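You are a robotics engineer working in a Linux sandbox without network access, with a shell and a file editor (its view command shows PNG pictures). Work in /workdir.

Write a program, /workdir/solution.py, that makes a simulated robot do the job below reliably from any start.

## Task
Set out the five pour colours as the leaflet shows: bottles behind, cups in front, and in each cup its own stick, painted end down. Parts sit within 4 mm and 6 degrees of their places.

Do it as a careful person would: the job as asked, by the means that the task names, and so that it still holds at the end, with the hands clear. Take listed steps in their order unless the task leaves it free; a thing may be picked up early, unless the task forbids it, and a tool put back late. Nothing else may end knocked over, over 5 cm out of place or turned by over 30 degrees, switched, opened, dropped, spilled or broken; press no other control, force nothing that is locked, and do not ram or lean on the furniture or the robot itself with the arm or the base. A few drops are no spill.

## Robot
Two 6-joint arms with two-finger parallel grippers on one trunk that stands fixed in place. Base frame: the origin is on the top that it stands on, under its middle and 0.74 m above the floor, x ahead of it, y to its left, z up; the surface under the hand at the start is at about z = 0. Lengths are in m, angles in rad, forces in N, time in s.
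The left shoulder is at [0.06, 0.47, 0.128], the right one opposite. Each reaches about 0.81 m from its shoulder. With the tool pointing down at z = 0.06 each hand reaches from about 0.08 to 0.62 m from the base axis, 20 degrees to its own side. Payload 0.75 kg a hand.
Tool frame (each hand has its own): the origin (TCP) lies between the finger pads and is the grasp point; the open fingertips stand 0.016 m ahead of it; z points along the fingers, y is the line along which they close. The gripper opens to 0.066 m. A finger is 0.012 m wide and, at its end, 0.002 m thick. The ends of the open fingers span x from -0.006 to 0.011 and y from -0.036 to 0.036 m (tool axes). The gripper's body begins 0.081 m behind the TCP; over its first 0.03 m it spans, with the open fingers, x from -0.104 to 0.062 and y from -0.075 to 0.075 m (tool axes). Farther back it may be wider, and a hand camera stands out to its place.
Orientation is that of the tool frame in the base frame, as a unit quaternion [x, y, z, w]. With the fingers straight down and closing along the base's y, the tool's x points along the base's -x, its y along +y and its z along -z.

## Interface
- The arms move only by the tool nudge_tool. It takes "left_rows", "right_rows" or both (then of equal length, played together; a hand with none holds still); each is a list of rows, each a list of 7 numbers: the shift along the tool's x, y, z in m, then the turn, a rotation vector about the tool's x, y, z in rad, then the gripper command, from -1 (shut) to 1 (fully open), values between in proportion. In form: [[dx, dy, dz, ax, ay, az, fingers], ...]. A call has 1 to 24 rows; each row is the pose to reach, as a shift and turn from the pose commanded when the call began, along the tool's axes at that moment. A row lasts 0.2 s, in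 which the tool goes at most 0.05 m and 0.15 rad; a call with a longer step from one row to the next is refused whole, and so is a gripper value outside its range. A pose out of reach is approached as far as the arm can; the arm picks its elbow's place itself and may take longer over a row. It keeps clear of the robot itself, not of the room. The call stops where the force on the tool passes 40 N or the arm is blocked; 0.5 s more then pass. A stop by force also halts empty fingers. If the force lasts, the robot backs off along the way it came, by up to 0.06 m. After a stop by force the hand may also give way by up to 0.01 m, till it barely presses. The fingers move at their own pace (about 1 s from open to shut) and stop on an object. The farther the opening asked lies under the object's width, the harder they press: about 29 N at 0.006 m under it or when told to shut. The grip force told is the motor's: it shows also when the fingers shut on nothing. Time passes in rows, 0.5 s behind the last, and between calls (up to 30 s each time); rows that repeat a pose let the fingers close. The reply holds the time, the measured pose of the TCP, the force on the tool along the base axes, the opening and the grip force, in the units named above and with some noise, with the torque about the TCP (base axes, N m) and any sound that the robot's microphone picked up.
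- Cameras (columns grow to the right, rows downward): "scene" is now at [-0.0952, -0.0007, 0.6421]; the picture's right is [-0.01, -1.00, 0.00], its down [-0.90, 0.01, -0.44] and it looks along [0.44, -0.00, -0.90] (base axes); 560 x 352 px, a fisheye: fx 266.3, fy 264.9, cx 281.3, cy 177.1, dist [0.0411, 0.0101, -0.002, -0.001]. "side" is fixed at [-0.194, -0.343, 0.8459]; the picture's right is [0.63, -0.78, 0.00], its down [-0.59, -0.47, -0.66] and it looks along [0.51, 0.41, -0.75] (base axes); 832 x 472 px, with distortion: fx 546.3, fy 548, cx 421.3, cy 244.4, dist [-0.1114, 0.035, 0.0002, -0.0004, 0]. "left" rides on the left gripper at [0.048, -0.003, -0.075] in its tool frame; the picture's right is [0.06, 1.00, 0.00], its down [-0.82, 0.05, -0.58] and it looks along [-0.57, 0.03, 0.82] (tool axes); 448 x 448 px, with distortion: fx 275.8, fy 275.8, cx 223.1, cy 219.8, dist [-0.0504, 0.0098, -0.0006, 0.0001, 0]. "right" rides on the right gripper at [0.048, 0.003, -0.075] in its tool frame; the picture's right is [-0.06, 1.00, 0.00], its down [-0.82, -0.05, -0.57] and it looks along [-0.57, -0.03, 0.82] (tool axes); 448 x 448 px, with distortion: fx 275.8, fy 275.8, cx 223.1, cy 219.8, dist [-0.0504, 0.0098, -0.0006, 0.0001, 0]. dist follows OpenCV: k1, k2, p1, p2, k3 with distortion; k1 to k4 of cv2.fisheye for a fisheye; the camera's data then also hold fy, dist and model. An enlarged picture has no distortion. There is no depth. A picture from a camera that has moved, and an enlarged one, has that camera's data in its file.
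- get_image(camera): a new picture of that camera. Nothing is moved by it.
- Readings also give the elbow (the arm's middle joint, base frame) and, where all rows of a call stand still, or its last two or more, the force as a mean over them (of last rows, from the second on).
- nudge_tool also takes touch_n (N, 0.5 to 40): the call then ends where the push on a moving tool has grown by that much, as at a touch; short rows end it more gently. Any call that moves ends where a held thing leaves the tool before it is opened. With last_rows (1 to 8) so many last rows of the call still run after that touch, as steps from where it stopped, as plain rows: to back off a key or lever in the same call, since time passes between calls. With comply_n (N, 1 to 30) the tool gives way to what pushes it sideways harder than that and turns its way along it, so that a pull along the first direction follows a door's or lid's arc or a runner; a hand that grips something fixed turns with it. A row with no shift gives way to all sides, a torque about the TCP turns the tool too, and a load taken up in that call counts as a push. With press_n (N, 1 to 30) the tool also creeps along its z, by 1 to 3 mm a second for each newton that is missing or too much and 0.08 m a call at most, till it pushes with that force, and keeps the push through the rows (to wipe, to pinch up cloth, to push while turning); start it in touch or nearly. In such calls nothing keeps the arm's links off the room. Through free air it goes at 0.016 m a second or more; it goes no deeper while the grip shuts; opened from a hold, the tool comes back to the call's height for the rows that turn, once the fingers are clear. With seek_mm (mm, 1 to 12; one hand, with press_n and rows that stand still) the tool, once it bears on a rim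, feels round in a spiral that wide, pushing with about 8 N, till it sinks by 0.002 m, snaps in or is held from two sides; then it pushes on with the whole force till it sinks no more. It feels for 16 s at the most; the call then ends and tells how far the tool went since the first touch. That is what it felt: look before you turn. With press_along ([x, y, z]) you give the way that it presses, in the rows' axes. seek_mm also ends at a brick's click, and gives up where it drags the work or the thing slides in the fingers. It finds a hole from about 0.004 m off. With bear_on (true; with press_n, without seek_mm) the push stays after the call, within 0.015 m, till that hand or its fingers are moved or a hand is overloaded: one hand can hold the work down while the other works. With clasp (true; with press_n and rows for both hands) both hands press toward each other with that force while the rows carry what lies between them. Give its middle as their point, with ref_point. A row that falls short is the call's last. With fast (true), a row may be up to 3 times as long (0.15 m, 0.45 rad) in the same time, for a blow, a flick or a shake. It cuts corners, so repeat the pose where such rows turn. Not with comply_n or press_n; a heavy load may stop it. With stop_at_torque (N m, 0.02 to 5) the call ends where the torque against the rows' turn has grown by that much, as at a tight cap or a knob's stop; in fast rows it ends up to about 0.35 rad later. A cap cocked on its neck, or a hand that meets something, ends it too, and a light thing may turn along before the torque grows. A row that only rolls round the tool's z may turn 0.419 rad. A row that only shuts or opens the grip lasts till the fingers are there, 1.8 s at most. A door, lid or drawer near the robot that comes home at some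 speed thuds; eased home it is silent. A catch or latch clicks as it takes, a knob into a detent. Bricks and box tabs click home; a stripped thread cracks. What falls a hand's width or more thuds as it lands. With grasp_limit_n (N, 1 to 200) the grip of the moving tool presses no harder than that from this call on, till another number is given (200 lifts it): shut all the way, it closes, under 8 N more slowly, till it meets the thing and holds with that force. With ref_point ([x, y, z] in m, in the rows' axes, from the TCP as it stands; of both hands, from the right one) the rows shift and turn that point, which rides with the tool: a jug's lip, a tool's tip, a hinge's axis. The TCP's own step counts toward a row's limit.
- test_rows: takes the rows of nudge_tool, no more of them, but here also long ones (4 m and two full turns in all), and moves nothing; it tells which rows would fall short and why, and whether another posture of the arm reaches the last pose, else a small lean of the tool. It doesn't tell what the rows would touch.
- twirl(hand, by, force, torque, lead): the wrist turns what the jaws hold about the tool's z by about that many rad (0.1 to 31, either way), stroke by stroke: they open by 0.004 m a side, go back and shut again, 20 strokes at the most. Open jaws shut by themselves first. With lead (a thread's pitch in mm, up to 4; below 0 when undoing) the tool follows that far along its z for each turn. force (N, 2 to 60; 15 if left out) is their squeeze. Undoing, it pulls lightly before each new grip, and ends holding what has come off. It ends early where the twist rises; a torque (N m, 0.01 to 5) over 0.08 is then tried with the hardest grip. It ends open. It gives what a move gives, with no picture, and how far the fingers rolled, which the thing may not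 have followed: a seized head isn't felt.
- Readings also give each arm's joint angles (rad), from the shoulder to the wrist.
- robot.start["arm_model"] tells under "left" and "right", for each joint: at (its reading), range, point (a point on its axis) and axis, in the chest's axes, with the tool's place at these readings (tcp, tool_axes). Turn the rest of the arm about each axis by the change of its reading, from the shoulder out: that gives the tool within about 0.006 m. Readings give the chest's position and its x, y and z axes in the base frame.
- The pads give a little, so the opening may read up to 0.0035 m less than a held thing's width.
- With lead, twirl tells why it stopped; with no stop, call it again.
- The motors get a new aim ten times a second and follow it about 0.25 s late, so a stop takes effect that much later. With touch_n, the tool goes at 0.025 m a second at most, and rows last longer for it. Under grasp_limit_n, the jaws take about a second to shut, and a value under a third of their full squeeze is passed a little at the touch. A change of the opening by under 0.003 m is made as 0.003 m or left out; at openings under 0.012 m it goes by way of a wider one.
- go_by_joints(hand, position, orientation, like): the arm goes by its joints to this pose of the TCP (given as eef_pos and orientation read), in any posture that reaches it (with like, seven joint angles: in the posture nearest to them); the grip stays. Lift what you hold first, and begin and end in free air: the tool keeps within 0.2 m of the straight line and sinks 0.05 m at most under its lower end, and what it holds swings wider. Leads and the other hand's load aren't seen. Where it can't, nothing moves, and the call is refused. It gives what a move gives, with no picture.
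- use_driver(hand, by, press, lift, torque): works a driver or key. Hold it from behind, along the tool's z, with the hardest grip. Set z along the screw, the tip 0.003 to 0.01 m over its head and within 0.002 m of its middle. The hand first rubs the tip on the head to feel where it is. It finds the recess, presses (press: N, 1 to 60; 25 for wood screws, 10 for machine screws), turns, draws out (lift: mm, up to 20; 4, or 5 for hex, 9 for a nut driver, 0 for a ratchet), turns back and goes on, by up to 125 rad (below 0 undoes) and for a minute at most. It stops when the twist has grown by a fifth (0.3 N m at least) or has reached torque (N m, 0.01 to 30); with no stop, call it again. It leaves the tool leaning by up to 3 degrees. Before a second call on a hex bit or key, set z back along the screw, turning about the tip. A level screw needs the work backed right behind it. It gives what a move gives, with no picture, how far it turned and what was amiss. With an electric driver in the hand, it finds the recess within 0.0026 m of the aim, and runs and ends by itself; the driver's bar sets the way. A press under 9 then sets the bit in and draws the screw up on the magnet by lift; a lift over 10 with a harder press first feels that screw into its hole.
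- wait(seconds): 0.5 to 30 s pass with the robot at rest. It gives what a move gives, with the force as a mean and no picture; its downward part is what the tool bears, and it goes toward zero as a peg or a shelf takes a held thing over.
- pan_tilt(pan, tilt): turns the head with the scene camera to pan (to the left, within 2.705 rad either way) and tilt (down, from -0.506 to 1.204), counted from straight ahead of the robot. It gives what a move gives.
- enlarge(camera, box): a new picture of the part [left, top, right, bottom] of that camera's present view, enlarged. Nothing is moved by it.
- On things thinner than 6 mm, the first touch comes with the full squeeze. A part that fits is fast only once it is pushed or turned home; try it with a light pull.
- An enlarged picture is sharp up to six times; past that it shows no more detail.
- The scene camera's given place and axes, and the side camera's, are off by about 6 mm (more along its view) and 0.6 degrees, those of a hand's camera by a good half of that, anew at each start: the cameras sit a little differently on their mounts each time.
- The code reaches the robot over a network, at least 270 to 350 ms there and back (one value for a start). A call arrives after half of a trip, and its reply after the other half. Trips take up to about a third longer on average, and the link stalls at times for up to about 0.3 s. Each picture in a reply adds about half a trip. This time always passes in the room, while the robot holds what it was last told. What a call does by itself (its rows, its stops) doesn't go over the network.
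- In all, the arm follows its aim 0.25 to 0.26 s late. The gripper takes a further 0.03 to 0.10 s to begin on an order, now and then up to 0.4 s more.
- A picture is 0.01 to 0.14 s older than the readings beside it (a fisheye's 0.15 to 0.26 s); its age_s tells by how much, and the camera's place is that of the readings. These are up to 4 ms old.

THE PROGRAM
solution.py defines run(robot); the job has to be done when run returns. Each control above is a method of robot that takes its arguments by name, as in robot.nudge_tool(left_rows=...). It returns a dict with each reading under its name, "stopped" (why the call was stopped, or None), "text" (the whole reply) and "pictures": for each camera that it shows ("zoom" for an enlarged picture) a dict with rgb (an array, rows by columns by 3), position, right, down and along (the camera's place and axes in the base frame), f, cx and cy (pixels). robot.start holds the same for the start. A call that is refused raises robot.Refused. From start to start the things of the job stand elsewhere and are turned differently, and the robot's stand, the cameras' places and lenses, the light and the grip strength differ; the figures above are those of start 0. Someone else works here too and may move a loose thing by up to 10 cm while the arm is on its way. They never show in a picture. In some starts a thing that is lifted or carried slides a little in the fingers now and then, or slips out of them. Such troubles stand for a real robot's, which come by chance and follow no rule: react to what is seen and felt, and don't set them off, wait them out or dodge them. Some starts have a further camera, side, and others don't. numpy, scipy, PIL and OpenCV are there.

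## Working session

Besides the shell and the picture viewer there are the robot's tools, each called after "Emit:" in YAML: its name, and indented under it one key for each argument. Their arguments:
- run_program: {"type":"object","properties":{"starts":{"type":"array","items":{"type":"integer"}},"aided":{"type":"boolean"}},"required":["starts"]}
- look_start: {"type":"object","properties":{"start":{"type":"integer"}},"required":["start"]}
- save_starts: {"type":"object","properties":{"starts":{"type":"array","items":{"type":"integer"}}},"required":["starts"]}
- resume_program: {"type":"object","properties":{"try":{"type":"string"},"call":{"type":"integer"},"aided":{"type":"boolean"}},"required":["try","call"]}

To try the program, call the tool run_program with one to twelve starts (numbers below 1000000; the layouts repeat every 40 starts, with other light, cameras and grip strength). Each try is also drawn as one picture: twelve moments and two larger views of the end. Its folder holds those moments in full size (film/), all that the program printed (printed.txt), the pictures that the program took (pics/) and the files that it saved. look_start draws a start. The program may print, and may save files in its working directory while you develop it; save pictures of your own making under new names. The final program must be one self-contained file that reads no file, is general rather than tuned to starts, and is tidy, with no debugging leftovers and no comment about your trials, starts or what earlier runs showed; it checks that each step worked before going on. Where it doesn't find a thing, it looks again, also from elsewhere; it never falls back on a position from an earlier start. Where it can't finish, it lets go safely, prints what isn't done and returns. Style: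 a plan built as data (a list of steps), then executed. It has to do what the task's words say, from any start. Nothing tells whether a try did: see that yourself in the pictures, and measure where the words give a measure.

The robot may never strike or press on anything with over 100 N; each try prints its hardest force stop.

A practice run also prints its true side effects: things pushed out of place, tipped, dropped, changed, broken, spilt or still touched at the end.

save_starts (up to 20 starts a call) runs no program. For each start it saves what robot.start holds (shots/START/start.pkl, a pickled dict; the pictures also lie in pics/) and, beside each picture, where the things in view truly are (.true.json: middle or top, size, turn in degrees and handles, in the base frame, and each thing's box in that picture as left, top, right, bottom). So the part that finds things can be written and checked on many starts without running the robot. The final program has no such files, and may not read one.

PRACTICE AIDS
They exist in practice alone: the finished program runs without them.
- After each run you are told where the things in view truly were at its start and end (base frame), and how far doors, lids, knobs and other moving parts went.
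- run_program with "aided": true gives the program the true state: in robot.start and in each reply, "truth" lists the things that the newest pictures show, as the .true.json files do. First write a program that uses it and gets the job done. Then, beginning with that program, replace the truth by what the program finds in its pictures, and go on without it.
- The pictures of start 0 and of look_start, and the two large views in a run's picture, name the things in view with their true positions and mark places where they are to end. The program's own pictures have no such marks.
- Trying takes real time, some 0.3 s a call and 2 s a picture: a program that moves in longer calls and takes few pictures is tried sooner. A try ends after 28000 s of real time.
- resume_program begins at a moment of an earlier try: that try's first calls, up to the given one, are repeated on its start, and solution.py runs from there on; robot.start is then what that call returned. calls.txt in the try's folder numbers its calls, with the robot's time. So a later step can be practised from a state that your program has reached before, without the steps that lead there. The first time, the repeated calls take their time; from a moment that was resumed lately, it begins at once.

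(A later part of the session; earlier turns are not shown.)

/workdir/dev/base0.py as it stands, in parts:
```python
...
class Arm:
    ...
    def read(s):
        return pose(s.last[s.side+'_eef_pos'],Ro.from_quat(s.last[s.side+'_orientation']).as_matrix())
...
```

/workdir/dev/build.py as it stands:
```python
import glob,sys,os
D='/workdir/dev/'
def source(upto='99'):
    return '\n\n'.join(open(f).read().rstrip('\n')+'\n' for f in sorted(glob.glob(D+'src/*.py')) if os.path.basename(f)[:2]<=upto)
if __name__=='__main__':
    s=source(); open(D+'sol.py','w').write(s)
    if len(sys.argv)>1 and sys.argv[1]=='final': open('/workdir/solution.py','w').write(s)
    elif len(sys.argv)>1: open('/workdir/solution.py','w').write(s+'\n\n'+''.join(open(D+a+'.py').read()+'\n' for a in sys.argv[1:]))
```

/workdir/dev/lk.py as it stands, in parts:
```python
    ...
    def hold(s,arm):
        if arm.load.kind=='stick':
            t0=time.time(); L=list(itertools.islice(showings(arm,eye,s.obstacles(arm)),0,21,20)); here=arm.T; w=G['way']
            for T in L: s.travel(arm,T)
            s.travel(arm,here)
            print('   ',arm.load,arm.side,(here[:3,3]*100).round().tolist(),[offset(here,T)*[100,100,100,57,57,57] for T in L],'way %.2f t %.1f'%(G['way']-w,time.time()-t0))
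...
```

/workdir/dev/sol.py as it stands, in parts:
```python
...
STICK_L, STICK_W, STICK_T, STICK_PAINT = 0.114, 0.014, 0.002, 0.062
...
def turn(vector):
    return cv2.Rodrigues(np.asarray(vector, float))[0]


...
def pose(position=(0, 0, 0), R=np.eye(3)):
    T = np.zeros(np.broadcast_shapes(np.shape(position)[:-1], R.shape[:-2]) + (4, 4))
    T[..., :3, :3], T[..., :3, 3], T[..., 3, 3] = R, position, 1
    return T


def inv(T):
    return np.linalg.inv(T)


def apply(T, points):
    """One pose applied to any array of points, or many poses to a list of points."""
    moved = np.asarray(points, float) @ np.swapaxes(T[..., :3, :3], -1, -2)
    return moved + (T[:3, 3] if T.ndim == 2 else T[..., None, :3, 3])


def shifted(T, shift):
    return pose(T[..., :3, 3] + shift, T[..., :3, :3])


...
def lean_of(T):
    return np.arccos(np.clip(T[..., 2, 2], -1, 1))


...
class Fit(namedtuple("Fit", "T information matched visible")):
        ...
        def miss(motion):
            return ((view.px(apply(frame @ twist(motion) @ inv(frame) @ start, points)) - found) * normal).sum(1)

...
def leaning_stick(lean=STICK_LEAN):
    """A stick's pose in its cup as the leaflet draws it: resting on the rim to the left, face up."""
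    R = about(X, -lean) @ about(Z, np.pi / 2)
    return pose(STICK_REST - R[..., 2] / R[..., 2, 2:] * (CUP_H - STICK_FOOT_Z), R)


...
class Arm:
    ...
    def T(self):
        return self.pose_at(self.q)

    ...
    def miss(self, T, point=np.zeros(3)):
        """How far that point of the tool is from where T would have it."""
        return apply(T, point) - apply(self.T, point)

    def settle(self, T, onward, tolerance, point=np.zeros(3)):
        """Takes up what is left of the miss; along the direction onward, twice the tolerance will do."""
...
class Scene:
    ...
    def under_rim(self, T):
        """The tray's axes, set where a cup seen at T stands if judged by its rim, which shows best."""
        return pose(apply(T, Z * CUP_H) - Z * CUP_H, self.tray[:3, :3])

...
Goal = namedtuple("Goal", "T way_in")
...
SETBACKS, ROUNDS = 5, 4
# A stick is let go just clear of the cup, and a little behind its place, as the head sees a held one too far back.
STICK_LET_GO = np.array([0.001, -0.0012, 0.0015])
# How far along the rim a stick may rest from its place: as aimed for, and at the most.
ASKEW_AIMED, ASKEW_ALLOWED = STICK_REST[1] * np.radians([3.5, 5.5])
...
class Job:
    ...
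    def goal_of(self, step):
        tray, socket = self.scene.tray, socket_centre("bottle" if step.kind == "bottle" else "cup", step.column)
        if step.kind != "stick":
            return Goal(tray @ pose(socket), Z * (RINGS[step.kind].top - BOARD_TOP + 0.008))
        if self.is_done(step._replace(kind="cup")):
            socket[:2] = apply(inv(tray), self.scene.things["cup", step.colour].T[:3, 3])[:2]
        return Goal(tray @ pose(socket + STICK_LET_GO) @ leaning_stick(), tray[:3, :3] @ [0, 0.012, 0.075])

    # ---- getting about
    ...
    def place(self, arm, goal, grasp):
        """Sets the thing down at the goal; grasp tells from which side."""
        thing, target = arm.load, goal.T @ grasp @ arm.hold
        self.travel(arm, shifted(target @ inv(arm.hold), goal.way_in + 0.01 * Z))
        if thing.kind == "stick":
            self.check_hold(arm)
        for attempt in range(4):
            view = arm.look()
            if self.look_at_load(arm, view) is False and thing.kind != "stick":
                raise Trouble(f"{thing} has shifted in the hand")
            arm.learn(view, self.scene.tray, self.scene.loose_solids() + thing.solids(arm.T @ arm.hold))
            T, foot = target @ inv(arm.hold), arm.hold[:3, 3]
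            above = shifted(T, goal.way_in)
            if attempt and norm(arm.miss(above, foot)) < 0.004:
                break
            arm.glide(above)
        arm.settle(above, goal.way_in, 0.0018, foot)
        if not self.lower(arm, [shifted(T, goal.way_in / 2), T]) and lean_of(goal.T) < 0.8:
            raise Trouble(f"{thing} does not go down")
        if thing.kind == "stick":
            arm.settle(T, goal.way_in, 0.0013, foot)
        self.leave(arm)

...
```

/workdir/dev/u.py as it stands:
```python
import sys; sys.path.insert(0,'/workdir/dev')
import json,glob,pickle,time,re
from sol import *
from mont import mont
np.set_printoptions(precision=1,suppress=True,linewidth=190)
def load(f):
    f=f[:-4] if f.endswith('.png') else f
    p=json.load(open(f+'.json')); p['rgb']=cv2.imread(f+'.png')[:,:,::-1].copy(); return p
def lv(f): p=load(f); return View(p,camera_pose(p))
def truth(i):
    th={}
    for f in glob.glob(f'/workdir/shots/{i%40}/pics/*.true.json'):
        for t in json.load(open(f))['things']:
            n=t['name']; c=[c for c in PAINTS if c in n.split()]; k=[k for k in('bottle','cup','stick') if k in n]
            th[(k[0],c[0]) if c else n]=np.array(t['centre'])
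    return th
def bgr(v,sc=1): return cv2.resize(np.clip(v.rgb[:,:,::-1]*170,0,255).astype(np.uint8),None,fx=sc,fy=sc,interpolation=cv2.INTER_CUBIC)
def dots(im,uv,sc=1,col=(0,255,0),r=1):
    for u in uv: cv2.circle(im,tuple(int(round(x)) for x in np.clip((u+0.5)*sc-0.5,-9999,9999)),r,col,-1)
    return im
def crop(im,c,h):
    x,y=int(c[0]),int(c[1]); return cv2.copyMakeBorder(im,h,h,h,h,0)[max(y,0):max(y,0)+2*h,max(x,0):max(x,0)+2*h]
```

```bash
cd /workdir/dev; grep -n "def leaning_stick" -A14 src/30_shapes.py; grep -n "def socket_centre" -A6 src/30_shapes.py; cat exp5.py; cat src/70_planning.py
```

```text
75:def leaning_stick(lean=STICK_LEAN):
76-    """A stick's pose in its cup as the leaflet draws it: resting on the rim to the left, face up."""
77-    R = about(X, -lean) @ about(Z, np.pi / 2)
78-    return pose(STICK_REST - R[..., 2] / R[..., 2, 2:] * (CUP_H - STICK_FOOT_Z), R)
79-
80-
81-def stick_corners(low, high):
82-    return grid([-STICK_T / 2, STICK_T / 2], [-STICK_W / 2, STICK_W / 2], [low, high])
83-
84-
85-class Thing:
86-    """A bottle, cup or stick: its shape, its colour and where it was last seen."""
87-
88-    def __init__(self, kind, colour):
89-        self.kind, self.colour, self.T = kind, colour, None
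3:def socket_centre(kind, column):
4-    """In the tray's axes; column 0 is the leftmost."""
5-    return np.array([RINGS[kind].x, (2 - column) * PITCH, BOARD_TOP])
6-
7-
8-def tray_outline(_eye):
9-    edges = []
# release experiment: re-grip sticks in their cups and let them go at varied offsets
def run(robot):
    robot = Spy(robot); job = Job(robot); job.prepare(); sc = job.scene; rng = np.random.default_rng(int(os.environ.get('SEED', 1))); out = []
    C = to_mine() @ pose([0.0005, 0, 0]); arm = job.arms[0]
    def tr(k): return dict(DEV['truth'][k])
    def shot():
        robot.get_image(camera='scene')
    def true_T(c):
        t = tr(('stick', c)); yaw = np.radians((t['yaw'] + 90) % 180 - 90)
        R = about(Z, yaw) @ leaning_stick(np.radians(t['tilt']))[:3, :3]
        return C @ pose(t['centre'], R) @ pose(-Z * STICK_L / 2)
    shot()
    for c in PAINTS: sc.things['stick', c].T = true_T(c)
    try:
      for n in range(N_TRIALS):
        c = list(PAINTS)[(n // 6) % 5]; stick = sc.things['stick', c]; T = stick.T = true_T(c)
        cup = C @ pose(np.array(tr(('cup', c))['centre']) * [1, 1, 0] + Z * BOARD_TOP)
        dy, dz, lean = PICK(rng)
        goal = cup @ pose([0, dy, dz]) @ leaning_stick(np.radians(lean))
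        ch = cheapest(grips([arm], stick, T, STANDING['stick'], sc.solids(stick)))
        if n % 6 == 0: job.approach(arm, T, ch)
        else: arm.opening = ch.how.take; arm.glide(T @ ch.grasp @ pose(-Z * 0.05))
        job.take(arm, stick, T, ch)
        arm.glide(shifted(arm.T, [0, -0.001, 0.008])); shot(); t0 = tr(('stick', c))
        # true hold from the lifted stick: shift along the stick only
        mid = apply(C, t0['centre']); est = arm.T @ arm.hold; e0 = mid - apply(est, Z * STICK_L / 2)
        arm.hold = inv(arm.T) @ shifted(est, e0)
        tool = goal @ inv(arm.hold)
        arm.glide(shifted(tool, [0, 0.0012, 0.008]), tool); arm.settle(tool, Z, 0.0013, arm.hold[:3, 3])
        miss = arm.miss(tool, arm.hold[:3, 3]); shot(); t1 = tr(('stick', c)); c1 = tr(('cup', c))
        arm.load = None; arm.set_fingers(0.03); shot(); t2 = tr(('stick', c))
        arm.glide(arm.T @ pose(-Z * 0.05))
        if n % 3 == 0: arm.look()
        shot(); t3 = tr(('stick', c)); c3 = tr(('cup', c)); stick.T = true_T(c)
        out.append(dict(c=c, dy=dy, dz=dz, lean=lean, miss=miss, e0=e0, t1=t1, t2=t2, t3=t3, c1=c1, c3=c3, tool=tool))
        say('TRIAL', n, c, '%.1f %.1f %.0f' % (dy * 1e3, dz * 1e3, lean), miss * 1e3, t1['tilt'], t2['tilt'], t3['tilt'])
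        pickle.dump(out, open('exp5.pkl', 'wb'))
    except Exception:
        say(traceback.format_exc()); print(traceback.format_exc()[-600:])
    pickle.dump(REC, open('rec.pkl', 'wb'))
N_TRIALS = 180
def PICK(rng): return rng.uniform(-0.004, 0.002), rng.uniform(-0.003, 0.005), rng.choice([23, 26])
# ---------------------------------------------------------------- planning grasps and routes

# How a thing is handled: at what heights, how slanted, how turned and how deep in the fingers it may be gripped,
# from how far the hand closes in, how wide it opens to take and to leave it, how wide the grip and how hard;
# and, for a thing too flat to be aimed at, from what height the fingertips feel their way down to it.
Handling = namedtuple("Handling", "heights tilts spin depth approach take leave width squeeze hover", defaults=[0])
STANDING = {
    "bottle": Handling([0.062], (0, 10, 20, 30, 40, 50, 60, 75), 0, 0, 0.065, 0.056, 0.048, 0.031, 16),
    "cup": Handling([0.058], (0, 10, 20, 30, 45, 60), 0, 0, 0.05, 0.066, 0.066, 0.051, 7),
    "stick": Handling([0.098], (0, 15, -15, 30, -30, 45, -45, 55, -55), 90, 0.006, 0.05, 0.026, 0.03, 0.002, 20),
}
STEEP = np.outer([45, 55, 65, 78, 90, 105, 125], [1, -1]).ravel()
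LYING = {
    "bottle": Handling([0.06, 0.072, 0.045, 0.025], STEEP, 0, 0.009, 0.065, 0.043, 0.047, 0.031, 16),
    "cup": Handling([0.056, 0.04], STEEP, 0, 0.004, 0.05, 0.066, 0.066, 0.049, 7),
    "stick": Handling([0.088, 0.102, 0.07, 0.05, 0.03, 0.012], STEEP, 0, 0.015, 0.05, 0.027, 0.027, 0.013, 20, 0.009),
}
ON_EDGE = STANDING["stick"]._replace(heights=LYING["stick"].heights, tilts=STEEP, depth=0.0125)
GIVING = STANDING["stick"]._replace(heights=[0.054], tilts=(62, -62, 70, -70))
TAKING = STANDING["stick"]._replace(heights=[0.104])
DRAGGING = LYING["stick"]._replace(take=0)

# Where a thing is to stand, and the shift from there to where it hovers before it is set down.
Goal = namedtuple("Goal", "T way_in")
Choice = namedtuple("Choice", "cost arm grasp how", defaults=[None] * 3)
FAIR_COST, CRAMPED_COST = {"bottle": 1.2, "cup": 1.2, "stick": 3.2}, 18


def cheapest(choices):
    return min(choices, key=lambda choice: choice.cost, default=Choice(np.inf))


def handling(thing, T):
    if lean_of(T) < 0.8:
        return STANDING[thing.kind]
    return ON_EDGE if thing.kind == "stick" and abs(T[2, 1]) > abs(T[2, 0]) else LYING[thing.kind]


def grasps_of(how):
    """Each grasp as the tool's pose in the thing's axes, with its cost; a positive tilt lowers the hand's camera."""
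    for height, tilt in itertools.product(how.heights, np.radians(how.tilts)):
        R = about(Z, np.radians(how.spin)) @ DOWN @ about(Y, -tilt)
        grasp = pose(Z * height - X * np.sign(tilt) * how.hover, R) @ pose([-PAD_X, 0, -how.depth])
        yield grasp, 1.5 * tilt ** 2 + 30 * abs(height - how.heights[0])


def centred(hold):
    """A thing's pose in tool axes, with its axis brought into the plane midway between the fingers."""
    axis = hold[:3, 2]
    return pose(hold[:3, 3] * [1, 0, 1], swing(axis, unit(axis * [1, 0, 1])) @ hold[:3, :3])


def spins(kind):
    """The turns about its own axis that leave a thing as it was."""
    count = 2 if kind == "stick" else 36
    return pose(R=about(Z, np.arange(count) * 2 * np.pi / count))


def lift_of(thing, T):
    """The shift that takes a thing clear of what it stands in."""
    on_tray = T[2, 3] > BOARD_TOP - 0.003
    if thing.kind == "stick":
        return Z * (0.08 if on_tray else 0.045)
    return Z * (0.045 if on_tray or lean_of(T) > 0.8 else 0.025)


def station_costs(arm, tools, approach, way_in, opening, solids):
    """What it costs to have the hand at each of these poses, coming along its axis and leaving by way_in."""
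    way = [tools @ pose(-Z * approach * share) for share in (0, 0.5, 1)] + [shifted(tools, way_in)]
    q = arm.joints_for(np.stack(way, 1))
    room, costs = leeway(q).min(1), np.full(len(tools), np.inf)
    near = room > -0.06
    if near.any():
        gap = arm.clearance(q[near], hand_spheres(opening), solids).min(1)
        strain = np.interp(room[near], [-0.06, 0.03, 0.3], [4, 0.27, 0]) + abs(q[near, 0]) @ [0, 0, 0, 0.08, 0, 0.1]
        failures = sum(np.exp(-(norm((q[near] - mishap) * JOINT_LEVERS).min(1) / 0.06) ** 2) for mishap in arm.mishaps)
        strain += failures / 2 + failures ** 3 / 4
        costs[near] = np.where(gap > 0, strain + 0.02 / np.clip(gap, 1e-3, 0.025) - 0.8, np.inf)
    return costs


def station(arm, kind, goal, grasp, opening, solids):
    """The best way round the thing's axis for this grasp at that goal."""
    grasps = spins(kind) @ grasp
    costs = station_costs(arm, goal.T @ grasps, STANDING[kind].approach, goal.way_in, opening, solids)
    return Choice(costs.min(), arm, grasps[costs.argmin()])


def beside(T, solids):
    """The solids that rise above a thing lying at T."""
    return [solid for solid in solids if solid.T[2, 3] + solid.half[2] > T[2, 3] + 0.004]


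def for_sinking(T, how, solids):
    """Where the hand is to sink from its hover, what stands beside the thing counts as that much higher."""
    return solids + [solid._replace(T=shifted(solid.T, Z * how.hover)) for solid in beside(T, solids) if how.hover]


def grips(arms, thing, T, how, solids):
    """The arms and grasps that can take the thing from T, cheapest first."""
    choices, solids = [], for_sinking(T, how, solids)
    for arm, (grasp, cost) in itertools.product(arms, grasps_of(how)):
        choice = station(arm, thing.kind, Goal(T, lift_of(thing, T)), grasp, how.take, solids)
        if choice.cost < np.inf:
            choices.append(choice._replace(cost=choice.cost + cost, how=how))
    return sorted(choices, key=lambda choice: choice.cost)


def transfer(choices, thing, goal, solids):
    """The best of these grips with which to leave the thing at the goal."""
    best = Choice(np.inf)
    for choice in choices:
        if choice.cost < best.cost:
            cost = choice.cost + station(choice.arm, thing.kind, goal, choice.grasp, choice.how.leave, solids).cost
            best = cheapest([best, choice._replace(cost=cost)])
    return best


def dragging(arms, stick, solids):
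    """How shut fingertips on a lying stick's middle can slide it into the open: their choice and the shift."""
    how, shifts = DRAGGING, np.concatenate([circle(0, reach, 16) for reach in (0.015, 0.03, 0.06)])
    room = gaps(stick, shifted(stick.T, np.linspace(0 * shifts, shifts, 7)), beside(stick.T, solids)).min(-1)
    gains = (np.minimum(room[-1], 0.035) - room[0] - 0.05 * norm(shifts)) * (room.min(0) > room[0] - 0.002)
    heading, tilt, roll = grid(np.arange(12) * np.pi / 6, [0, 0.35, 0.6], np.arange(8) * np.pi / 4).T
    middle = apply(stick.T, Z * STICK_L / 2) + Z * (how.hover + abs(stick.T[2, 1]) * STICK_W / 2)
    tips = pose(middle, about(Z, heading) @ about(Y, tilt) @ DOWN @ about(Z, roll))
    tools, solids = tips @ pose([-PAD_X, 0, -FINGER_SLICES[0]]), for_sinking(stick.T, how, solids)
    for i in [i for i in np.argsort(-gains)[:6] if gains[i] > 0.005]:
        choice = Choice(np.inf)
        for arm in arms:
            costs = station_costs(arm, tools, how.approach, shifts[i], how.take, solids) + tilt
            choice = cheapest([choice, Choice(costs.min(), arm, inv(stick.T) @ tools[costs.argmin()], how)])
        if choice.cost < np.inf:
            return choice, shifts[i]
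    return Choice(np.inf), None


def free_spots(thing, near, solids, lying, slope=0):
    """Open places on the table between the arms, easiest first; a thing that is to lie points its top at a shoulder."""
    spots = grid(np.arange(0.11, 0.5, 0.02), np.arange(-0.24, 0.42, 0.02), [0.0])
    gap = distance(spots + 0.011 * Z, [solid for solid in solids if solid.half[2] < 0.4 or solid.radius])
    reach = cdist(spots, np.array(list(SHOULDERS.values())) * [1, 1, 0]).max(1)
    costs = reach + 2 * np.maximum(0.075 - gap, 0) + 0.1 * norm(spots - near)
    room, chosen = 0.068 if lying else STANDING[thing.kind].width / 2 + 0.02, []
    for i in np.argsort(costs):
        if gap[i] > room and all(norm(spots[i] - spot) > 0.035 for spot in chosen):
            chosen.append(spots[i])
    if not lying:
        return [Goal(pose(spot), 0.02 * Z) for spot in chosen[:8]]
    level = shifted(thing.lying()[0], Z * LYING[thing.kind].hover / 2 - X * 0.05)
    # A stick that is held by its faces is let go aslant, just above the table, so that it ends up flat.
    rolls = (-0.95, 0.95) if thing.kind == "stick" else ()
    ways = [level] + [shifted(level @ pose(R=turn(Z * roll)), 0.015 * Z) for roll in rolls]
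    sloping = pose(Z * 0.065 * abs(np.sin(slope)), turn(Y * slope))
    return [Goal(pose(spot, about(Z, np.arctan2(*(shoulder - spot)[1::-1]))) @ sloping @ T, 0.02 * Z)
            for spot in chosen[:8] for shoulder in SHOULDERS.values() for T in ways]


def relay(arms, thing, goal, solids, first_leg):
    """The best first leg to an open place from which the thing can be brought on: standing, or else lying."""
    best = Choice(np.inf), None
    for lying in [True] if thing.kind == "stick" else [False, True]:
        for spot in free_spots(thing, goal.T[:3, 3], solids, lying) if best[0].cost > 8 else []:
            choice = first_leg(spot)
            onward = Goal(pose(spot.T[:3, 3] * [1, 1, 0]), spot.way_in) if lying and thing.kind != "stick" else goal
            if choice.cost < best[0].cost:
                rest = pose(spot.T[:3, 3] * [1, 1, 0], about(Z, np.arctan2(*spot.T[1::-1, 2]))) @ thing.lying()[0]
                rest, how = (rest, LYING[thing.kind]) if lying else (spot.T, STANDING[thing.kind])
                again = grips(arms, thing, rest, how._replace(heights=how.heights[:1]), solids)
                cost = choice.cost + transfer(again, thing, onward, solids).cost + 0.8
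                best = (choice._replace(cost=cost), spot) if cost < best[0].cost else best
            if best[0].cost < (11 if lying else 1.5):
                break
    return best


def meeting(giver, hold, taker, goal, solids):
    """Where the giver is to offer the stick that it has at hold, and the taker's choice of grasp there."""
    how, best = TAKING, (Choice(np.inf), None)
    x, y, z, yaw, lean = grid([0.16, 0.23, 0.3], np.arange(-0.16, 0.1, 0.05), [0.06, 0.1, 0.14],
                              [-0.4, 0, 0.4, np.pi - 0.4, np.pi, np.pi + 0.4], [-0.3, 0, 0.3]).T
    places = pose(np.c_[x, y, z], about(X, lean) @ about(Z, yaw))
    giving = station_costs(giver, places @ inv(hold), how.approach, 0 * Z, how.leave, solids) + 3 * z + abs(lean) / 3
    giving[distance(places[:, :3, 3], solids) < 0.025] = np.inf
    places, giving = places[giving < np.inf], giving[giving < np.inf]
    spheres = hand_spheres(how.take)
    for either, slant in grasps_of(how) if len(places) else []:
        leaving = station(taker, "stick", goal, either, how.leave, solids).cost + slant / 1.5
        for grasp in spins("stick") @ either:
            gap = (distance(apply(grasp, spheres[:, :3]), gripper_solids(inv(hold), how.leave)) - spheres[:, 3]).min()
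            if gap > 0.003 and leaving < best[0].cost:
                costs = giving + station_costs(taker, places @ grasp, how.approach, 0.03 * Z, how.take, solids)
                cost = costs.min() + leaving + 0.02 / min(gap, 0.025) - 0.8
                if cost < best[0].cost:
                    best = Choice(cost, taker, grasp, how), places[costs.argmin()]
    return best


def route(arm, target, solids, margin):
    """Postures between which the arm goes straight by its joints to the target, keeping that margin if it can."""
    ends = np.array([arm.q, arm.joints_for(target)])
    spheres, poses = arm.spheres(), arm.pose_at(ends)
    gaps = arm.clearance(ends, spheres, solids)

    def clear(q):
        allowed = (gaps - 0.002 + 0.25 * cdist(arm.pose_at(q)[:, :3, 3], poses[:, :3, 3])).min(1)
        return arm.clearance(q, spheres, solids) >= np.minimum(allowed, margin)

    sideways = np.r_[[0 * Z], circle(0, 0.06, 8), circle(0, 0.14, 8)]
    detours = np.concatenate([sideways + z * Z for z in (0, 0.025, 0.05, 0.08, 0.12, 0.18)])[1:]
    bends = grid([0], [-0.1, -0.25], [-0.1, 0, 0.15], [-0.3, 0, 0.3], [-0.3, 0], [0])
    vias = np.concatenate([np.r_[arm.joints_for(shifted(T, detours)), q + bends] for T, q in zip(poses, ends)])
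    stops = np.r_[ends, vias[(leeway(vias) > 0) & clear(vias)]]
    heights = np.maximum(arm.pose_at(stops)[:, 2, 3] - poses[:, 2, 3].min(), 0)
    costs = 0.02 + cdist(*[stops * JOINT_LEVERS] * 2) * (1 + (4 if arm.load else 0) * (heights[:, None] + heights))
    queue, reached = [(0.0, 0.0, [0])], set()
    while queue:
        _, cost, way = heapq.heappop(queue)
        if way[-1] in reached:
            continue
        leg = joint_line(*stops[([0] + way)[-2:]], 0.015)
        if clear(leg[len(leg) // 8::4]).all() and clear(leg).all():
            if way[-1] == 1:
                return stops[way]
            reached.add(way[-1])
            for stop, step in enumerate(costs[way[-1]]):
                heapq.heappush(queue, (cost + step + 1.2 * costs[stop, 1], cost + step, way + [stop]))
    if margin < 0.015:
        raise Trouble(f"the {arm.side} arm finds no clear way")
    return route(arm, target, solids, 0.62 * margin)


def viewpoints(arm, aims, tilts, solids, count):
    """Tool poses from which the hand's camera sees these points: the plainest, then others as unlike it as may be."""
    index, tilt, heading, roll = grid(range(len(aims)), tilts, [-0.7, 0, 0.7], [-1.2, 0, 1.2]).T
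    aims = np.asarray(aims)[index.astype(int)]
    outward = np.arctan2(*(aims - SHOULDERS[arm.side])[:, 1::-1].T)
    R = about(Z, outward + heading) @ about(Y, -tilt) @ DOWN @ about(Z, roll)
    tools = pose(aims, R) @ pose([0.03, 0, -0.21])
    q = arm.joints_for(tools)
    good = (leeway(q) > 0.1) & (arm.clearance(q, arm.spheres(), solids) > 0.06)
    tools, q, first = tools[good], q[good], (abs(roll) + tilt + abs(heading) + norm(aims - SHOULDERS[arm.side]))[good]
    chosen = [int(first.argmin())] if good.any() else []
    while 0 < len(chosen) < min(count, len(q)):
        chosen.append(int(cdist(q * JOINT_LEVERS, q[chosen] * JOINT_LEVERS).min(1).argmax()))
    return tools[chosen]


def showings(arm, eye, solids):
    """Tool poses near the present one, nearest first, in which that eye sees the face of the stick in the hand."""
    middle = pose(apply(arm.T @ arm.hold, Z * STICK_L / 2))
    x, y, z, tip, yaw = grid(steps(0.06, 0.06), steps(0.08, 0.08), [0.02, 0.07], steps(0.5, 0.25), steps(1, 0.25)).T
    tools = middle @ pose(np.c_[x, y, z], about(Z, yaw) @ about(Y, tip)) @ inv(middle) @ arm.T
    q, sticks = arm.joints_for(tools), tools @ arm.hold
    facing = abs((unit(eye - sticks[:, :3, 3]) * sticks[:, :3, 0]).sum(1))
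    good = np.flatnonzero((facing > 0.45) & (leeway(q) > 0.05) & (arm.clearance(q, arm.spheres(), solids) > 0.025))
    for i in good[np.argsort(norm((q[good] - arm.q) * JOINT_LEVERS))]:
        sight = np.linspace(apply(sticks[i], np.outer([0, 0.03, 0.06], Z)), eye, 80)[2:50]
        if distance(sight, arm.solids(q[i]) + solids).min() > 0.008:
            yield tools[i]
```

```bash
cd /workdir/dev; cat dbg.py; ls ../runs | tail -40; cat fin2.py | head -60
```

```text
# ---- development recorder
import pickle, time, traceback, os, sys
np.set_printoptions(precision=1, suppress=True, linewidth=200)
LOG = open('log.txt', 'w'); REC = []; DEV = dict(calls=0, pic=0, truth={}, job=None, clock=0, t0=time.time())
def say(*a):
    print('%d/%.0fs' % (DEV['calls'], DEV['clock']), *a, file=LOG, flush=True)
class Spy:
    def __init__(s, r):
        s.r = r; s.start = dict(r.start); s.Refused = r.Refused
        if r.start.get('clock', 0) > 1:
            s.start = dict(r.wait(seconds=0.5)); s.start['pictures'] = {c: r.get_image(camera=c)['pictures'][c] for c in ('left', 'right')}
        s.take(s.start)
    def take(s, reply):
        DEV['clock'] = reply.get('clock', DEV['clock'])
        t = reply.get('truth')
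        if t is not None:
            t = t['things'] if isinstance(t, dict) and 'things' in t else t
            for x in t:
                n = x['name']; c = [c for c in PAINTS if c in n.split()]; k = [k for k in ('bottle', 'cup', 'stick') if k in n]
                DEV['truth'][(k[0], c[0]) if c else n] = dict(x, call=DEV['calls'])
            DEV.setdefault('first', dict(DEV['truth']))
    def __getattr__(s, name):
        def call(**k):
            DEV['calls'] += 1
            try: reply = DEV['chaos'](s.r, k) if name == 'nudge_tool' and 'chaos' in DEV else getattr(s.r, name)(**k)
            except s.r.Refused as e:
                say('REFUSED', name, e); raise
            s.take(reply)
            for p in reply.get('pictures', {}).values(): p['call'] = DEV['calls']; DEV['last'] = p
            if reply.get('stopped') or 'out of reach' in reply.get('text', '') or 'sound' in reply.get('text', '').lower() or 'heard' in reply.get('text', '').lower(): say('REPLY', name, 'STOPPED', reply.get('stopped'), [l for l in reply['text'].split('\n') if not l.startswith(('left_', 'right_', 'chest', 'head', 'clock'))][:6].__repr__()[:500])
            DEV['reply'] = reply
            return reply
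        return call
def to_mine():
    f = DEV.get('first', {}).get(('stick', 'teal'))
    if f is None or DEV['job'].scene.tray is None: return None
    return DEV['job'].scene.tray @ inv(pose([0.2965, 0.15 + round((f['centre'][1] - 0.037) / 0.05) * 0.05, 0]))
def versus(thing, T):
    t = DEV['truth'].get((thing.kind, thing.colour)); C = to_mine()
    if t is None or C is None or T is None: return ''
    h = dict(bottle=.052, cup=.035, stick=.057)[thing.kind]
    return 'err %s tilt %.1f/%s%s' % ((apply(T, Z * h) - apply(C, t['centre'])) * 1e3, np.degrees(lean_of(T)), t['tilt'], '' if t['call'] == DEV['calls'] else ' (old %d)' % t['call'])
_vinit = View.__init__
def vinit(s, picture, *a, **k):
    _vinit(s, picture, *a, **k); s.picture = picture
View.__init__ = vinit
_fit = fit_outline
def fit_outline(view, outline, T, frame, spread, solids=(), reaches=(3, 2, 1.5)):
    f = _fit(view, outline, T, frame, spread, solids, reaches)
    who = getattr(outline, '__self__', None); name = outline.__name__ if who is None else who.kind + '_' + who.colour
    im = cv2.resize(np.asarray(view.picture['rgb'])[:, :, ::-1], None, fx=2, fy=2, interpolation=cv2.INTER_CUBIC).copy()
    for TT, col in ((T, (0, 0, 255)), (f.T, (0, 255, 0))):
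        for u in project_outline(view, outline, TT, solids)[1]: cv2.circle(im, (int(u[0] * 2 + 1), int(u[1] * 2 + 1)), 1, col, -1)
    os.makedirs('fits', exist_ok=True); cv2.imwrite('fits/%03d_%s.jpg' % (view.picture.get('call', 0), name), im, [1, 85])
    say('   fit', name, f.matched, '%.2f' % f.share, 'moved', offset(T, f.T) * 1e3, versus(who, f.T) if who else '')
    return f
def keep(kind, view, **k):
    REC.append(dict(kind=kind, picture=view.picture, T=view.T.copy(), white=view.white, truth={a: dict(b) for a, b in DEV['truth'].items()}, C=to_mine(), tray=DEV['job'].scene.tray,
                    things={a: b.T for a, b in DEV['job'].scene.things.items()}, rack=DEV['job'].scene.rack, card=DEV['job'].scene.card, **k))
def wrap_method(cls, name, before=None, after=None):
    f = getattr(cls, name, None)
    if f is None: return
    def g(s, *a, **k):
        if before: before(s, *a, **k)
        r = f(s, *a, **k)
        if after: after(r, s, *a, **k)
        return r
    setattr(cls, name, g)
def force(a): return np.array(DEV['reply'].get(a.side + '_ft_force', [0, 0, 0]))
wrap_method(Arm, 'glide', after=lambda r, s, *T, **k: say('      glide', s.side[0], offset(s.T, T[-1]) * 1e3, 'F', force(s), 'w %.1f' % (s.width * 1e3)))
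wrap_method(Arm, 'settle', after=lambda r, s, T, *a, **k: say('      settle', s.side[0], offset(s.T, T) * 1e3, 'F', force(s), 'w %.1f' % (s.width * 1e3)))
wrap_method(Arm, 'bear', after=lambda r, s, *a: say('      bear', s.side[0], apply(s.T, [PAD_X, 0, 0.017]) * 1e3, 'F', force(s)))
wrap_method(Scene, 'measure_in_cup', after=lambda r, s, t, c=None: (r is not None or c is None) and say('   INCUP', t, c, None if r is None else (r[:3, 3] - (c or s.things['cup', t.colour]).T[:3, 3]) * 1e3, versus(t, r), DEV['truth'].get(('stick', t.colour), {}).get('yaw')))
wrap_method(Arm, 'set_fingers', after=lambda r, s, *a, **k: say('   fingers', s.side, '%.1f' % (s.width * 1e3), DEV['reply'].get(s.side + '_grip_force'), force(s)))
def _lb(s, view, *a): DEV['before'] = s.T; keep('learn', view, side=s.side, q=s.q, mount=s.mount, tool=s.T)
wrap_method(Arm, 'learn', _lb, lambda r, s, *a: say('   learn', s.side, r, offset(DEV['before'], s.T) * 1e3, (s.faults * 1e3).round().astype(int).tolist()))
def _look(r, s):
    keep('look', r, side=s.side, q=s.q, mount=s.mount, tool=s.T, load=s.load and (s.load.kind, s.load.colour), hold=s.hold, width=s.width, reading=s.reading)
wrap_method(Arm, 'look', after=_look)
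wrap_method(Head, 'zoom', after=lambda r, s, *a: keep('zoom', r, arms=[dict(T=x.T, q=x.q, load=x.load and (x.load.kind, x.load.colour), hold=x.hold, width=x.width) for x in DEV['job'].arms]))
wrap_method(Job, '__init__', before=lambda s, r: DEV.update(job=s))
wrap_method(Job, 'travel', after=lambda r, s, arm, T, *a: say('   travel', arm.side, arm.T[:3, 3] * 1e3, 'miss', offset(arm.T, T) * 1e3))
wrap_method(Job, 'carry_out', lambda s, st: s.is_done(st) or say('STEP', st, 'real %.0f' % (time.time() - DEV['t0'])))
wrap_method(Job, 'pick', lambda s, t, c: say(' PICK', c.arm.side, t, 'tilt %.0f cost %.1f' % (np.degrees(np.arctan2(-c.grasp[2, 0], -c.grasp[2, 2])), c.cost), t.T[:3, 3] * 1e3, versus(t, t.T)))
wrap_method(Job, 'place', lambda s, arm, g, *a: say(' PLACE', arm.side, arm.load, g.T[:3, 3] * 1e3))
for _n in ('make_room', 'put_aside', 'secure', 'drag'): wrap_method(Job, _n, lambda s, a, _n=_n: say(' ' + _n.upper(), getattr(a, 'load', a)))
wrap_method(Job, 'straighten', lambda s, t, g: say(' STRAIGHTEN', t, 'seen %.1f' % -np.degrees(s.scene.askew(t) / STICK_REST[1]), 'true', DEV['truth'].get(('stick', t.colour), {}).get('yaw')), lambda r, s, t, g: say(' STRAIGHTENED', t, None if t.T is None else 'seen %.1f' % -np.degrees(s.scene.askew(t) / STICK_REST[1]), 'true', DEV['truth'].get(('stick', t.colour), {}).get('yaw'), DEV['truth'].get(('stick', t.colour), {}).get('tilt')))
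wrap_method(Job, 'hand_over', lambda s, arm, *a: say(' HANDOVER', arm.side))
def _hb(s, arm, *a): DEV['hold'] = arm.hold
wrap_method(Job, 'look_at_load', _hb, lambda r, s, arm, *a: say('   hold', r, offset(DEV['hold'], arm.hold) * 1e3))
wrap_method(Scene, 'survey', after=lambda r, s: [say(s.order, s.tray[:3, 3] * 1e3)] + [say('  ', t, versus(t, t.T) if t.T is not None else None) for t in s.things.values()])
wrap_method(Scene, 'review', after=lambda r, s, *a: r and say('  REVIEW', [(str(t), versus(t, t.T)) for t in r]))
wrap_method(Job, 'locate', before=lambda s: DEV.update(lost=s.scene.lost()), after=lambda r, s: say('  LOCATE', [(str(t), None if t.T is None else (t.T[:3, 3] * 1e3, versus(t, t.T))) for t in DEV['lost']]))
wrap_method(Job, 'recover', after=lambda r, s: say('  RECOVERED', [str(a.load) for a in s.arms]))
_tinit = Trouble.__init__
def tinit(s, *a):
    _tinit(s, *a); say('TROUBLE', *a)
Trouble.__init__ = tinit
_run = run
def _shut(s, arm):
    for i in range(2):
        arm.set_fingers(0, grasp_limit_n=20); arm.set_fingers(FULL_OPEN if i else 0.026)
if os.path.exists('/workdir/dev/shut.txt'): wrap_method(Job, 'calibrate', _shut)
def run(robot):
    try: _run(Spy(robot))
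    except Exception:
        say(traceback.format_exc()); print(traceback.format_exc()[-500:])
    say('END real %.0f' % (time.time() - DEV['t0'])); print('calls', DEV['calls'], 'real %.0f' % (time.time() - DEV['t0']))
    pickle.dump(REC, open('rec.pkl', 'wb'))
# ---- state snapshots for resume_program: /workdir/dev/resume.txt names a state file
def _dump(s, st):
    d = dict(arms=[{k: ([tuple(x) for x in v] if k == 'sightings' else v) for k, v in vars(a).items() if k not in ('robot', 'load', 'how')} for a in s.arms],
             scene={k: v for k, v in vars(s.scene).items() if k not in ('head', 'things')}, things={k: t.T for k, t in s.scene.things.items()},
             mount=s.head.mount, first=DEV.get('first'), truth=DEV['truth'], calls=DEV['calls'])
    os.makedirs('states', exist_ok=True); pickle.dump(d, open('states/%03d_%s_%s.pkl' % (DEV['calls'], st.kind, st.colour), 'wb'))
wrap_method(Job, 'carry_out', _dump)
_prepare = Job.prepare
def prepare(s):
    f = '/workdir/dev/resume.txt'
    if DEV['clock'] < 1 or not os.path.exists(f): return _prepare(s)
    d = pickle.load(open(open(f).read().strip(), 'rb'))
    for a, x in zip(s.arms, d['arms']): vars(a).update(x, anchored=False, mishaps=[]); a.note(s.robot.start); a.sightings = [Sighting(*y) for y in a.sightings]
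    vars(s.scene).update(d['scene']); s.head.mount = d['mount']; DEV['calls'] = d['calls']
    if d['first']: DEV['first'] = d['first']; DEV['truth'] = d['truth']
    for k, T in d['things'].items(): s.scene.things[k].T = T
    s.head.look()
    return True
Job.prepare = prepare
025_start53
025_start54
026_start53
027_start100
027_start101
027_start102
027_start103
027_start104
027_start105
027_start106
027_start107
027_start108
027_start109
027_start110
027_start111
028_start101
028_start102
028_start103
028_start106
028_start107
028_start110
029_start103
029_start104
029_start105
029_start107
029_start108
029_start109
030_start112
030_start113
030_start114
030_start115
030_start116
030_start117
030_start118
030_start119
030_start120
030_start121
030_start122
030_start123
031_start105
from u import *
from collections import Counter
D=pickle.load(open('fin.pkl','rb'))
for kind,x0,z0 in (('bottle',.332,.064),('cup',.26,.047)):
    P=[];E=[]
    for r in D:
        W=inv(r['tray'])@r['C']; shift=-W[1,3]-0.15
        for i,c in enumerate(PAINTS):
            t=r['truth'].get((kind,c))
            if t is None: continue
            p=np.array(t['centre'])-[x0,0.31+shift-0.08*i,z0]
            if norm(p)<0.006:
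                P.append(np.r_[i,np.round(p*1e3)])
                T=r['things'][kind,c]
                if T is not None: E.append(np.r_[i,(apply(inv(r['C']),T[:3,3])-t['centre'])[:2]*1e3])
    P=np.array(P);E=np.array(E); print(kind,len(P))
    for x in range(4,-5,-1): print(x,[int(((P[:,1]==x)&(P[:,2]==y)).sum()) for y in range(4,-5,-1)])
    np.set_printoptions(precision=2)
    for i in range(5): print(i,P[P[:,0]==i,1:3].mean(0),P[P[:,0]==i,1:3].std(0),'est-true',E[E[:,0]==i,1:].mean(0),E[E[:,0]==i,1:].std(0))
```

```bash
cd /workdir/dev; cat e5b.py; python3 e5b.py 2>&1 | tail -60
```

```text
from u import *
import sys
np.set_printoptions(precision=2,suppress=True,linewidth=200)
D=pickle.load(open(sys.argv[1]+'/exp5.pkl','rb'))
Y_=lambda t:(t['yaw']+90)%180-90
A=np.array([[r['lean'],r['dy']*1e3,r['dz']*1e3,*(r['miss']*1e3),r['t1']['tilt'],r['t3']['tilt'],Y_(r['t1']),Y_(r['t3']),(r['t1']['centre'][0]-r['c1']['centre'][0])*1e3,(r['t3']['centre'][0]-r['c3']['centre'][0])*1e3] for r in D])
for zl,zh in ((-3,-2),(-2,-1),(-1,0),(0,1),(1,3),(3,5)):
    a=A[(A[:,2]>=zl)&(A[:,2]<zh)]; print(zl,len(a),'miss',a[:,3:6].mean(0),a[:,3:6].std(0),'tilt held',(a[:,6]-a[:,0]).mean().round(2),'dyaw',(a[:,9]-a[:,8]).std().round(2),'dx',(a[:,11]-a[:,10]).mean().round(2),(a[:,11]-a[:,10]).std().round(2))
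gap=-(A[:,1]-A[:,4]); h=A[:,2]-A[:,5]
for lo,hi in ((-3,0),(0,1),(1,2),(2,3),(3,6)):
  for name,m in (('floor',h<1),('air',h>=1)):
    a=A[(gap>=lo)&(gap<hi)&m]; print(lo,name,len(a),'yaw held',a[:,8].mean().round(1),a[:,8].std().round(1),'after',a[:,9].mean().round(1),a[:,9].std().round(1),'x held',a[:,10].mean().round(1),a[:,10].std().round(1),'after',a[:,11].mean().round(1),a[:,11].std().round(1))
Traceback (most recent call last):
  File "/workdir/dev/e5b.py", line 4, in <module>
    D=pickle.load(open(sys.argv[1]+'/exp5.pkl','rb'))
                       ~~~~~~~~^^^
IndexError: list index out of range
```

```bash
cd /workdir/dev; python3 e5b.py ../runs/031_start105; cat e5.py; python3 e5.py ../runs/031_start105 | tail -50
```

```text
-3 30 miss [-2.36  0.81 -2.39] [0.9  0.75 0.44] tilt held 0.8 dyaw 1.25 dx -0.3 0.53
-2 20 miss [-1.29  0.47 -1.55] [0.98 0.48 0.39] tilt held 0.3 dyaw 1.92 dx -0.15 0.36
-1 25 miss [-0.72  0.39 -0.95] [0.52 0.53 0.45] tilt held 0.0 dyaw 1.4 dx -0.04 0.34
0 26 miss [-0.48  0.25 -0.55] [0.47 0.54 0.6 ] tilt held -0.15 dyaw 0.94 dx 0.04 0.44
1 39 miss [-0.59  0.25 -0.46] [0.4  0.5  0.76] tilt held -0.05 dyaw 1.58 dx -0.33 0.52
3 40 miss [-0.4   0.18 -0.45] [0.52 0.43 0.71] tilt held -0.05 dyaw 1.46 dx -0.25 0.49
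-3 floor 26 yaw held 0.4 0.6 after -0.4 1.4 x held 1.0 0.8 after 0.9 0.8
-3 air 24 yaw held 0.5 0.8 after 1.2 1.8 x held 0.4 0.5 after 0.1 0.7
0 floor 13 yaw held 0.5 0.8 after 0.6 1.4 x held 0.7 1.0 after 0.5 1.0
0 air 17 yaw held 0.4 0.6 after 0.8 1.4 x held 0.3 0.8 after 0.1 0.7
1 floor 19 yaw held 0.2 0.6 after -0.2 1.6 x held 0.6 0.9 after 0.6 0.7
1 air 12 yaw held 0.4 0.6 after 0.3 1.3 x held 0.5 0.5 after 0.3 0.5
2 floor 15 yaw held 0.3 0.8 after -0.1 2.1 x held 1.2 0.8 after 0.8 0.7
2 air 14 yaw held 0.6 0.5 after 1.6 1.6 x held 0.4 0.8 after 0.1 0.7
3 floor 22 yaw held 0.2 0.7 after -0.0 2.2 x held 0.8 1.0 after 0.7 0.7
3 air 18 yaw held 0.2 0.6 after 0.8 1.6 x held 0.3 0.7 after -0.1 0.5
from u import *
import sys
D=pickle.load(open(sys.argv[1]+'/exp5.pkl','rb'))
A=np.array([[list(PAINTS).index(r['c']),r['lean'],(r['dy']-r['miss'][1])*1e3,(r['dz']-r['miss'][2])*1e3,r['t1']['tilt'],r['t2']['tilt'],r['t3']['tilt'],*(np.array(r['t1']['centre'])-r['c1']['centre'])*1e3,*(np.array(r['t3']['centre'])-r['c3']['centre'])*1e3,(r['t3']['yaw']+90)%180-90] for r in D])
print(len(A),'changed after opening',(A[:,5]!=A[:,6]).sum(), 'by>1',(abs(A[:,5]-A[:,6])>1).sum())
for lean in sorted(set(A[:,1])):
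  a=A[A[:,1]==lean]; print('lean',lean)
  for zl,zh in ((4,9),(2.5,4),(1,2.5),(-.5,1),(-2,-.5),(-9,-2)):
    print('z %4.1f'%zl,' | '.join(('%-24s'%' '.join('%d'%x for x in a[(a[:,3]>=zl)&(a[:,3]<zh)&(a[:,2]>=yl)&(a[:,2]<yh),6])) for yl,yh in ((-9,-2.5),(-2.5,-1),(-1,.5),(.5,9))))
print(A[A[:,6]-A[:,1]>=4])
180 changed after opening 0 by>1 0
lean 23.0
z  4.0 25 25 24 26 25           | 24 23 24 24              | 24 23 24                 | 22 22                   
z  2.5 26 25 26 25              | 24 25                    | 23 23 23 24 23 23        | 23 23 23                
z  1.0 26 25 27 26 26 26 26     | 25 24 24 26              | 23 31                    | 23 31 23                
z -0.5 25 26 26 26 25 27 27 26 26 28 26 25 26 | 25 25 25 25 26 25 26 24 25 25 25 | 23 24 24 24 24 23 24 24 24 23 25 23 | 23 23 23 23 24 23 23    
z -2.0 26 26 27                 |                          | 24 25                    |                         
z -9.0                          |                          |                          |                         
lean 26.0
z  4.0 28 27 28 28 29 28        | 27 27 27                 | 26 26 25 25              | 25 26 31                
z  2.5 29 28                    | 31 28 27                 | 26 26 26 26 26           | 31 26 26                
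z  1.0 29 29                    | 28 28                    | 27 26 26 27 27 26        | 27                      
z -0.5 31 29 27 29 30 30 29 30 28 31 29 29 29 29 | 29 28 28 28 28 28 28 27 28 28 28 27 | 27 26 26 27 27 27 27 26 27 27 27 | 25 27 26 31 26 27 26    
z -2.0 31 30                    | 28                       |                          |                         
z -9.0                          |                          |                          |                         
[[ 0.  26.   1.1  3.4 26.  31.  31.   1.  16.  23.   0.  12.  18.   3. ]
 [ 2.  26.  -2.3  3.8 26.  31.  31.   1.  12.  24.   0.  13.  18.   3. ]
 [ 4.  26.  -3.4 -0.4 27.  31.  31.   2.  11.  20.   2.  12.  18.  -6. ]
 [ 2.  23.   0.7  2.3 23.  31.  31.   1.  17.  24.  -1.  13.  19.   5. ]
 [ 0.  23.  -3.5 -0.1 24.  27.  27.   3.  12.  22.   2.  15.  20.   0. ]
 [ 1.  23.  -4.3  1.3 23.  27.  27.   1.  12.  22.   1.  15.  20.   2. ]
 [ 2.  23.  -4.   0.3 24.  27.  27.   2.  12.  22.   1.  15.  20.  -1. ]
 [ 2.  26.  -4.7 -0.4 27.  30.  30.   1.  10.  20.   1.  13.  19.   0. ]
 [ 3.  26.  -5.   0.4 26.  30.  30.   2.  10.  21.   1.  13.  19.  -2. ]
 [ 4.  23.  -3.5 -0.8 24.  27.  27.   1.  12.  22.   1.  15.  20.  -2. ]
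 [ 4.  26.  -4.4 -0.2 27.  30.  30.   0.  10.  20.   0.  13.  19.   6. ]
 [ 1.  26.  -2.9 -1.2 28.  31.  31.   3.  10.  20.   1.  13.  19.   0. ]
 [ 1.  26.  -2.7 -0.8 27.  30.  30.   1.  12.  20.   0.  14.  19.   3. ]
 [ 1.  26.  -4.6  0.5 26.  31.  31.   1.   9.  21.   0.  12.  18.   0. ]
 [ 1.  23.  -5.4  0.  23.  28.  28.   2.  11.  22.   1.  15.  20.  -1. ]
 [ 0.  26.   1.5  0.6 26.  31.  31.   0.  17.  20.   0.  12.  19.   3. ]
 [ 1.  26.   2.2  5.  26.  31.  31.   0.  17.  25.   0.  13.  18.   1. ]
 [ 3.  23.  -0.   1.8 23.  31.  31.   0.  17.  23.   0.  12.  18.   1. ]]
```

```bash
cd /workdir/dev; python3 - <<'E'
p='src/80_job.py'; s=open(p).read()
def rep(a,b):
    global s
    assert s.count(a)==1,a
    s=s.replace(a,b)
rep('''# A stick is let go just clear of the cup, and a little behind its place, as the head sees a held one too far back.
STICK_LET_GO = np.array([0.001, -0.0012, 0.0015])
''','''# A stick is let go with its foot down and its top just short of the rim, so that it tips over without skidding.
STICK_LET_GO = pose(Z * 0.0004) @ leaning_stick() @ pose(R=turn(Y * np.radians(-1.8)))
# A bottle or cup comes to stand a little farther from the hand's camera than it is aimed, so the hand makes up for it.
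VESSEL_LEAD = pose(X * 0.0011)
''')
rep('''            socket[:2] = apply(inv(tray), self.scene.things["cup", step.colour].T[:3, 3])[:2]
        return Goal(tray @ pose(socket + STICK_LET_GO) @ leaning_stick(), tray[:3, :3] @ [0, 0.012, 0.075])
''','''            socket[:2] = (inv(tray) @ self.scene.under_rim(self.scene.things["cup", step.colour].T))[:2, 3]
        return Goal(tray @ pose(socket) @ STICK_LET_GO, tray[:3, :3] @ [0, 0.012, 0.075])
''')
rep('''            T, foot = target @ inv(arm.hold), arm.hold[:3, 3]
            above''','''            T, foot = target @ inv(arm.hold) @ (pose() if thing.kind == "stick" else VESSEL_LEAD), arm.hold[:3, 3]
            above''')
rep('''            arm.settle(T, goal.way_in, 0.0013, foot)
''','''            arm.settle(shifted(T, Z * max(-arm.miss(T, foot)[2], 0)), goal.way_in, 0.001, foot)
''')
open(p,'w').write(s)
E
python3 build.py dbg; python3 lint.py; python3 - <<'E'
import sys; sys.path.insert(0,'/workdir/dev')
from sol import *
np.set_printoptions(precision=4,suppress=True)
print(leaning_stick(), np.degrees(lean_of(STICK_LET_GO)), STICK_LET_GO, apply(STICK_LET_GO, Z*STICK_L/2), apply(leaning_stick(), Z*STICK_L/2))
E
rm -f resume.txt; ls shut.txt; cat sm.sh lg.sh
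```

```text
unused top run
[[ 0.     -1.      0.      0.    ]
 [ 0.9063  0.      0.4226 -0.0089]
 [-0.4226 -0.      0.9063  0.0044]
 [ 0.      0.      0.      1.    ]] 23.199999999999992 [[ 0.     -1.     -0.      0.    ]
 [ 0.9191  0.      0.3939 -0.0089]
 [-0.3939 -0.      0.9191  0.0048]
 [ 0.      0.      0.      1.    ]] [-0.      0.0136  0.0572] [0.     0.0152 0.0561]
#!/bin/bash
# sm.sh RUN : chaos/trouble digest
for d in /workdir/runs/$1_*; do echo "== ${d##*/}"; grep "CHAOS\|TROUBLE\|LOCATE\|MAKE_ROOM\|PUT_ASIDE\|REVIEW\|Traceback\|Error\|hold False" $d/log.txt | cut -c1-${2:-150} | head -${3:-14}; done
#!/bin/bash
# lg.sh RUN pattern [n] : condensed log from the first match on
grep -v "   fit \|learn \|settle " /workdir/runs/$1/log.txt | grep -A${3:-40} -m1 "$2" | cut -c1-${4:-190}ls: cannot access 'shut.txt': No such file or directory
```

```bash
cd /workdir/dev; timeout 500 python3 sim.py 0 2 1 2>&1 | tail -8; python3 build.py dbg
```

```text
0 0.00 undone [] t 28 route 21 max 4.3 way 40.8 top 0.17 34 ['hand:vios']
1 0.00 undone [] t 30 route 22 max 8.7 way 40.1 top 0.17 34 ['hand:vios']
Counter({'stops3': 39, 'stops2': 25, 'stops4': 25, 'stops5': 5})
```

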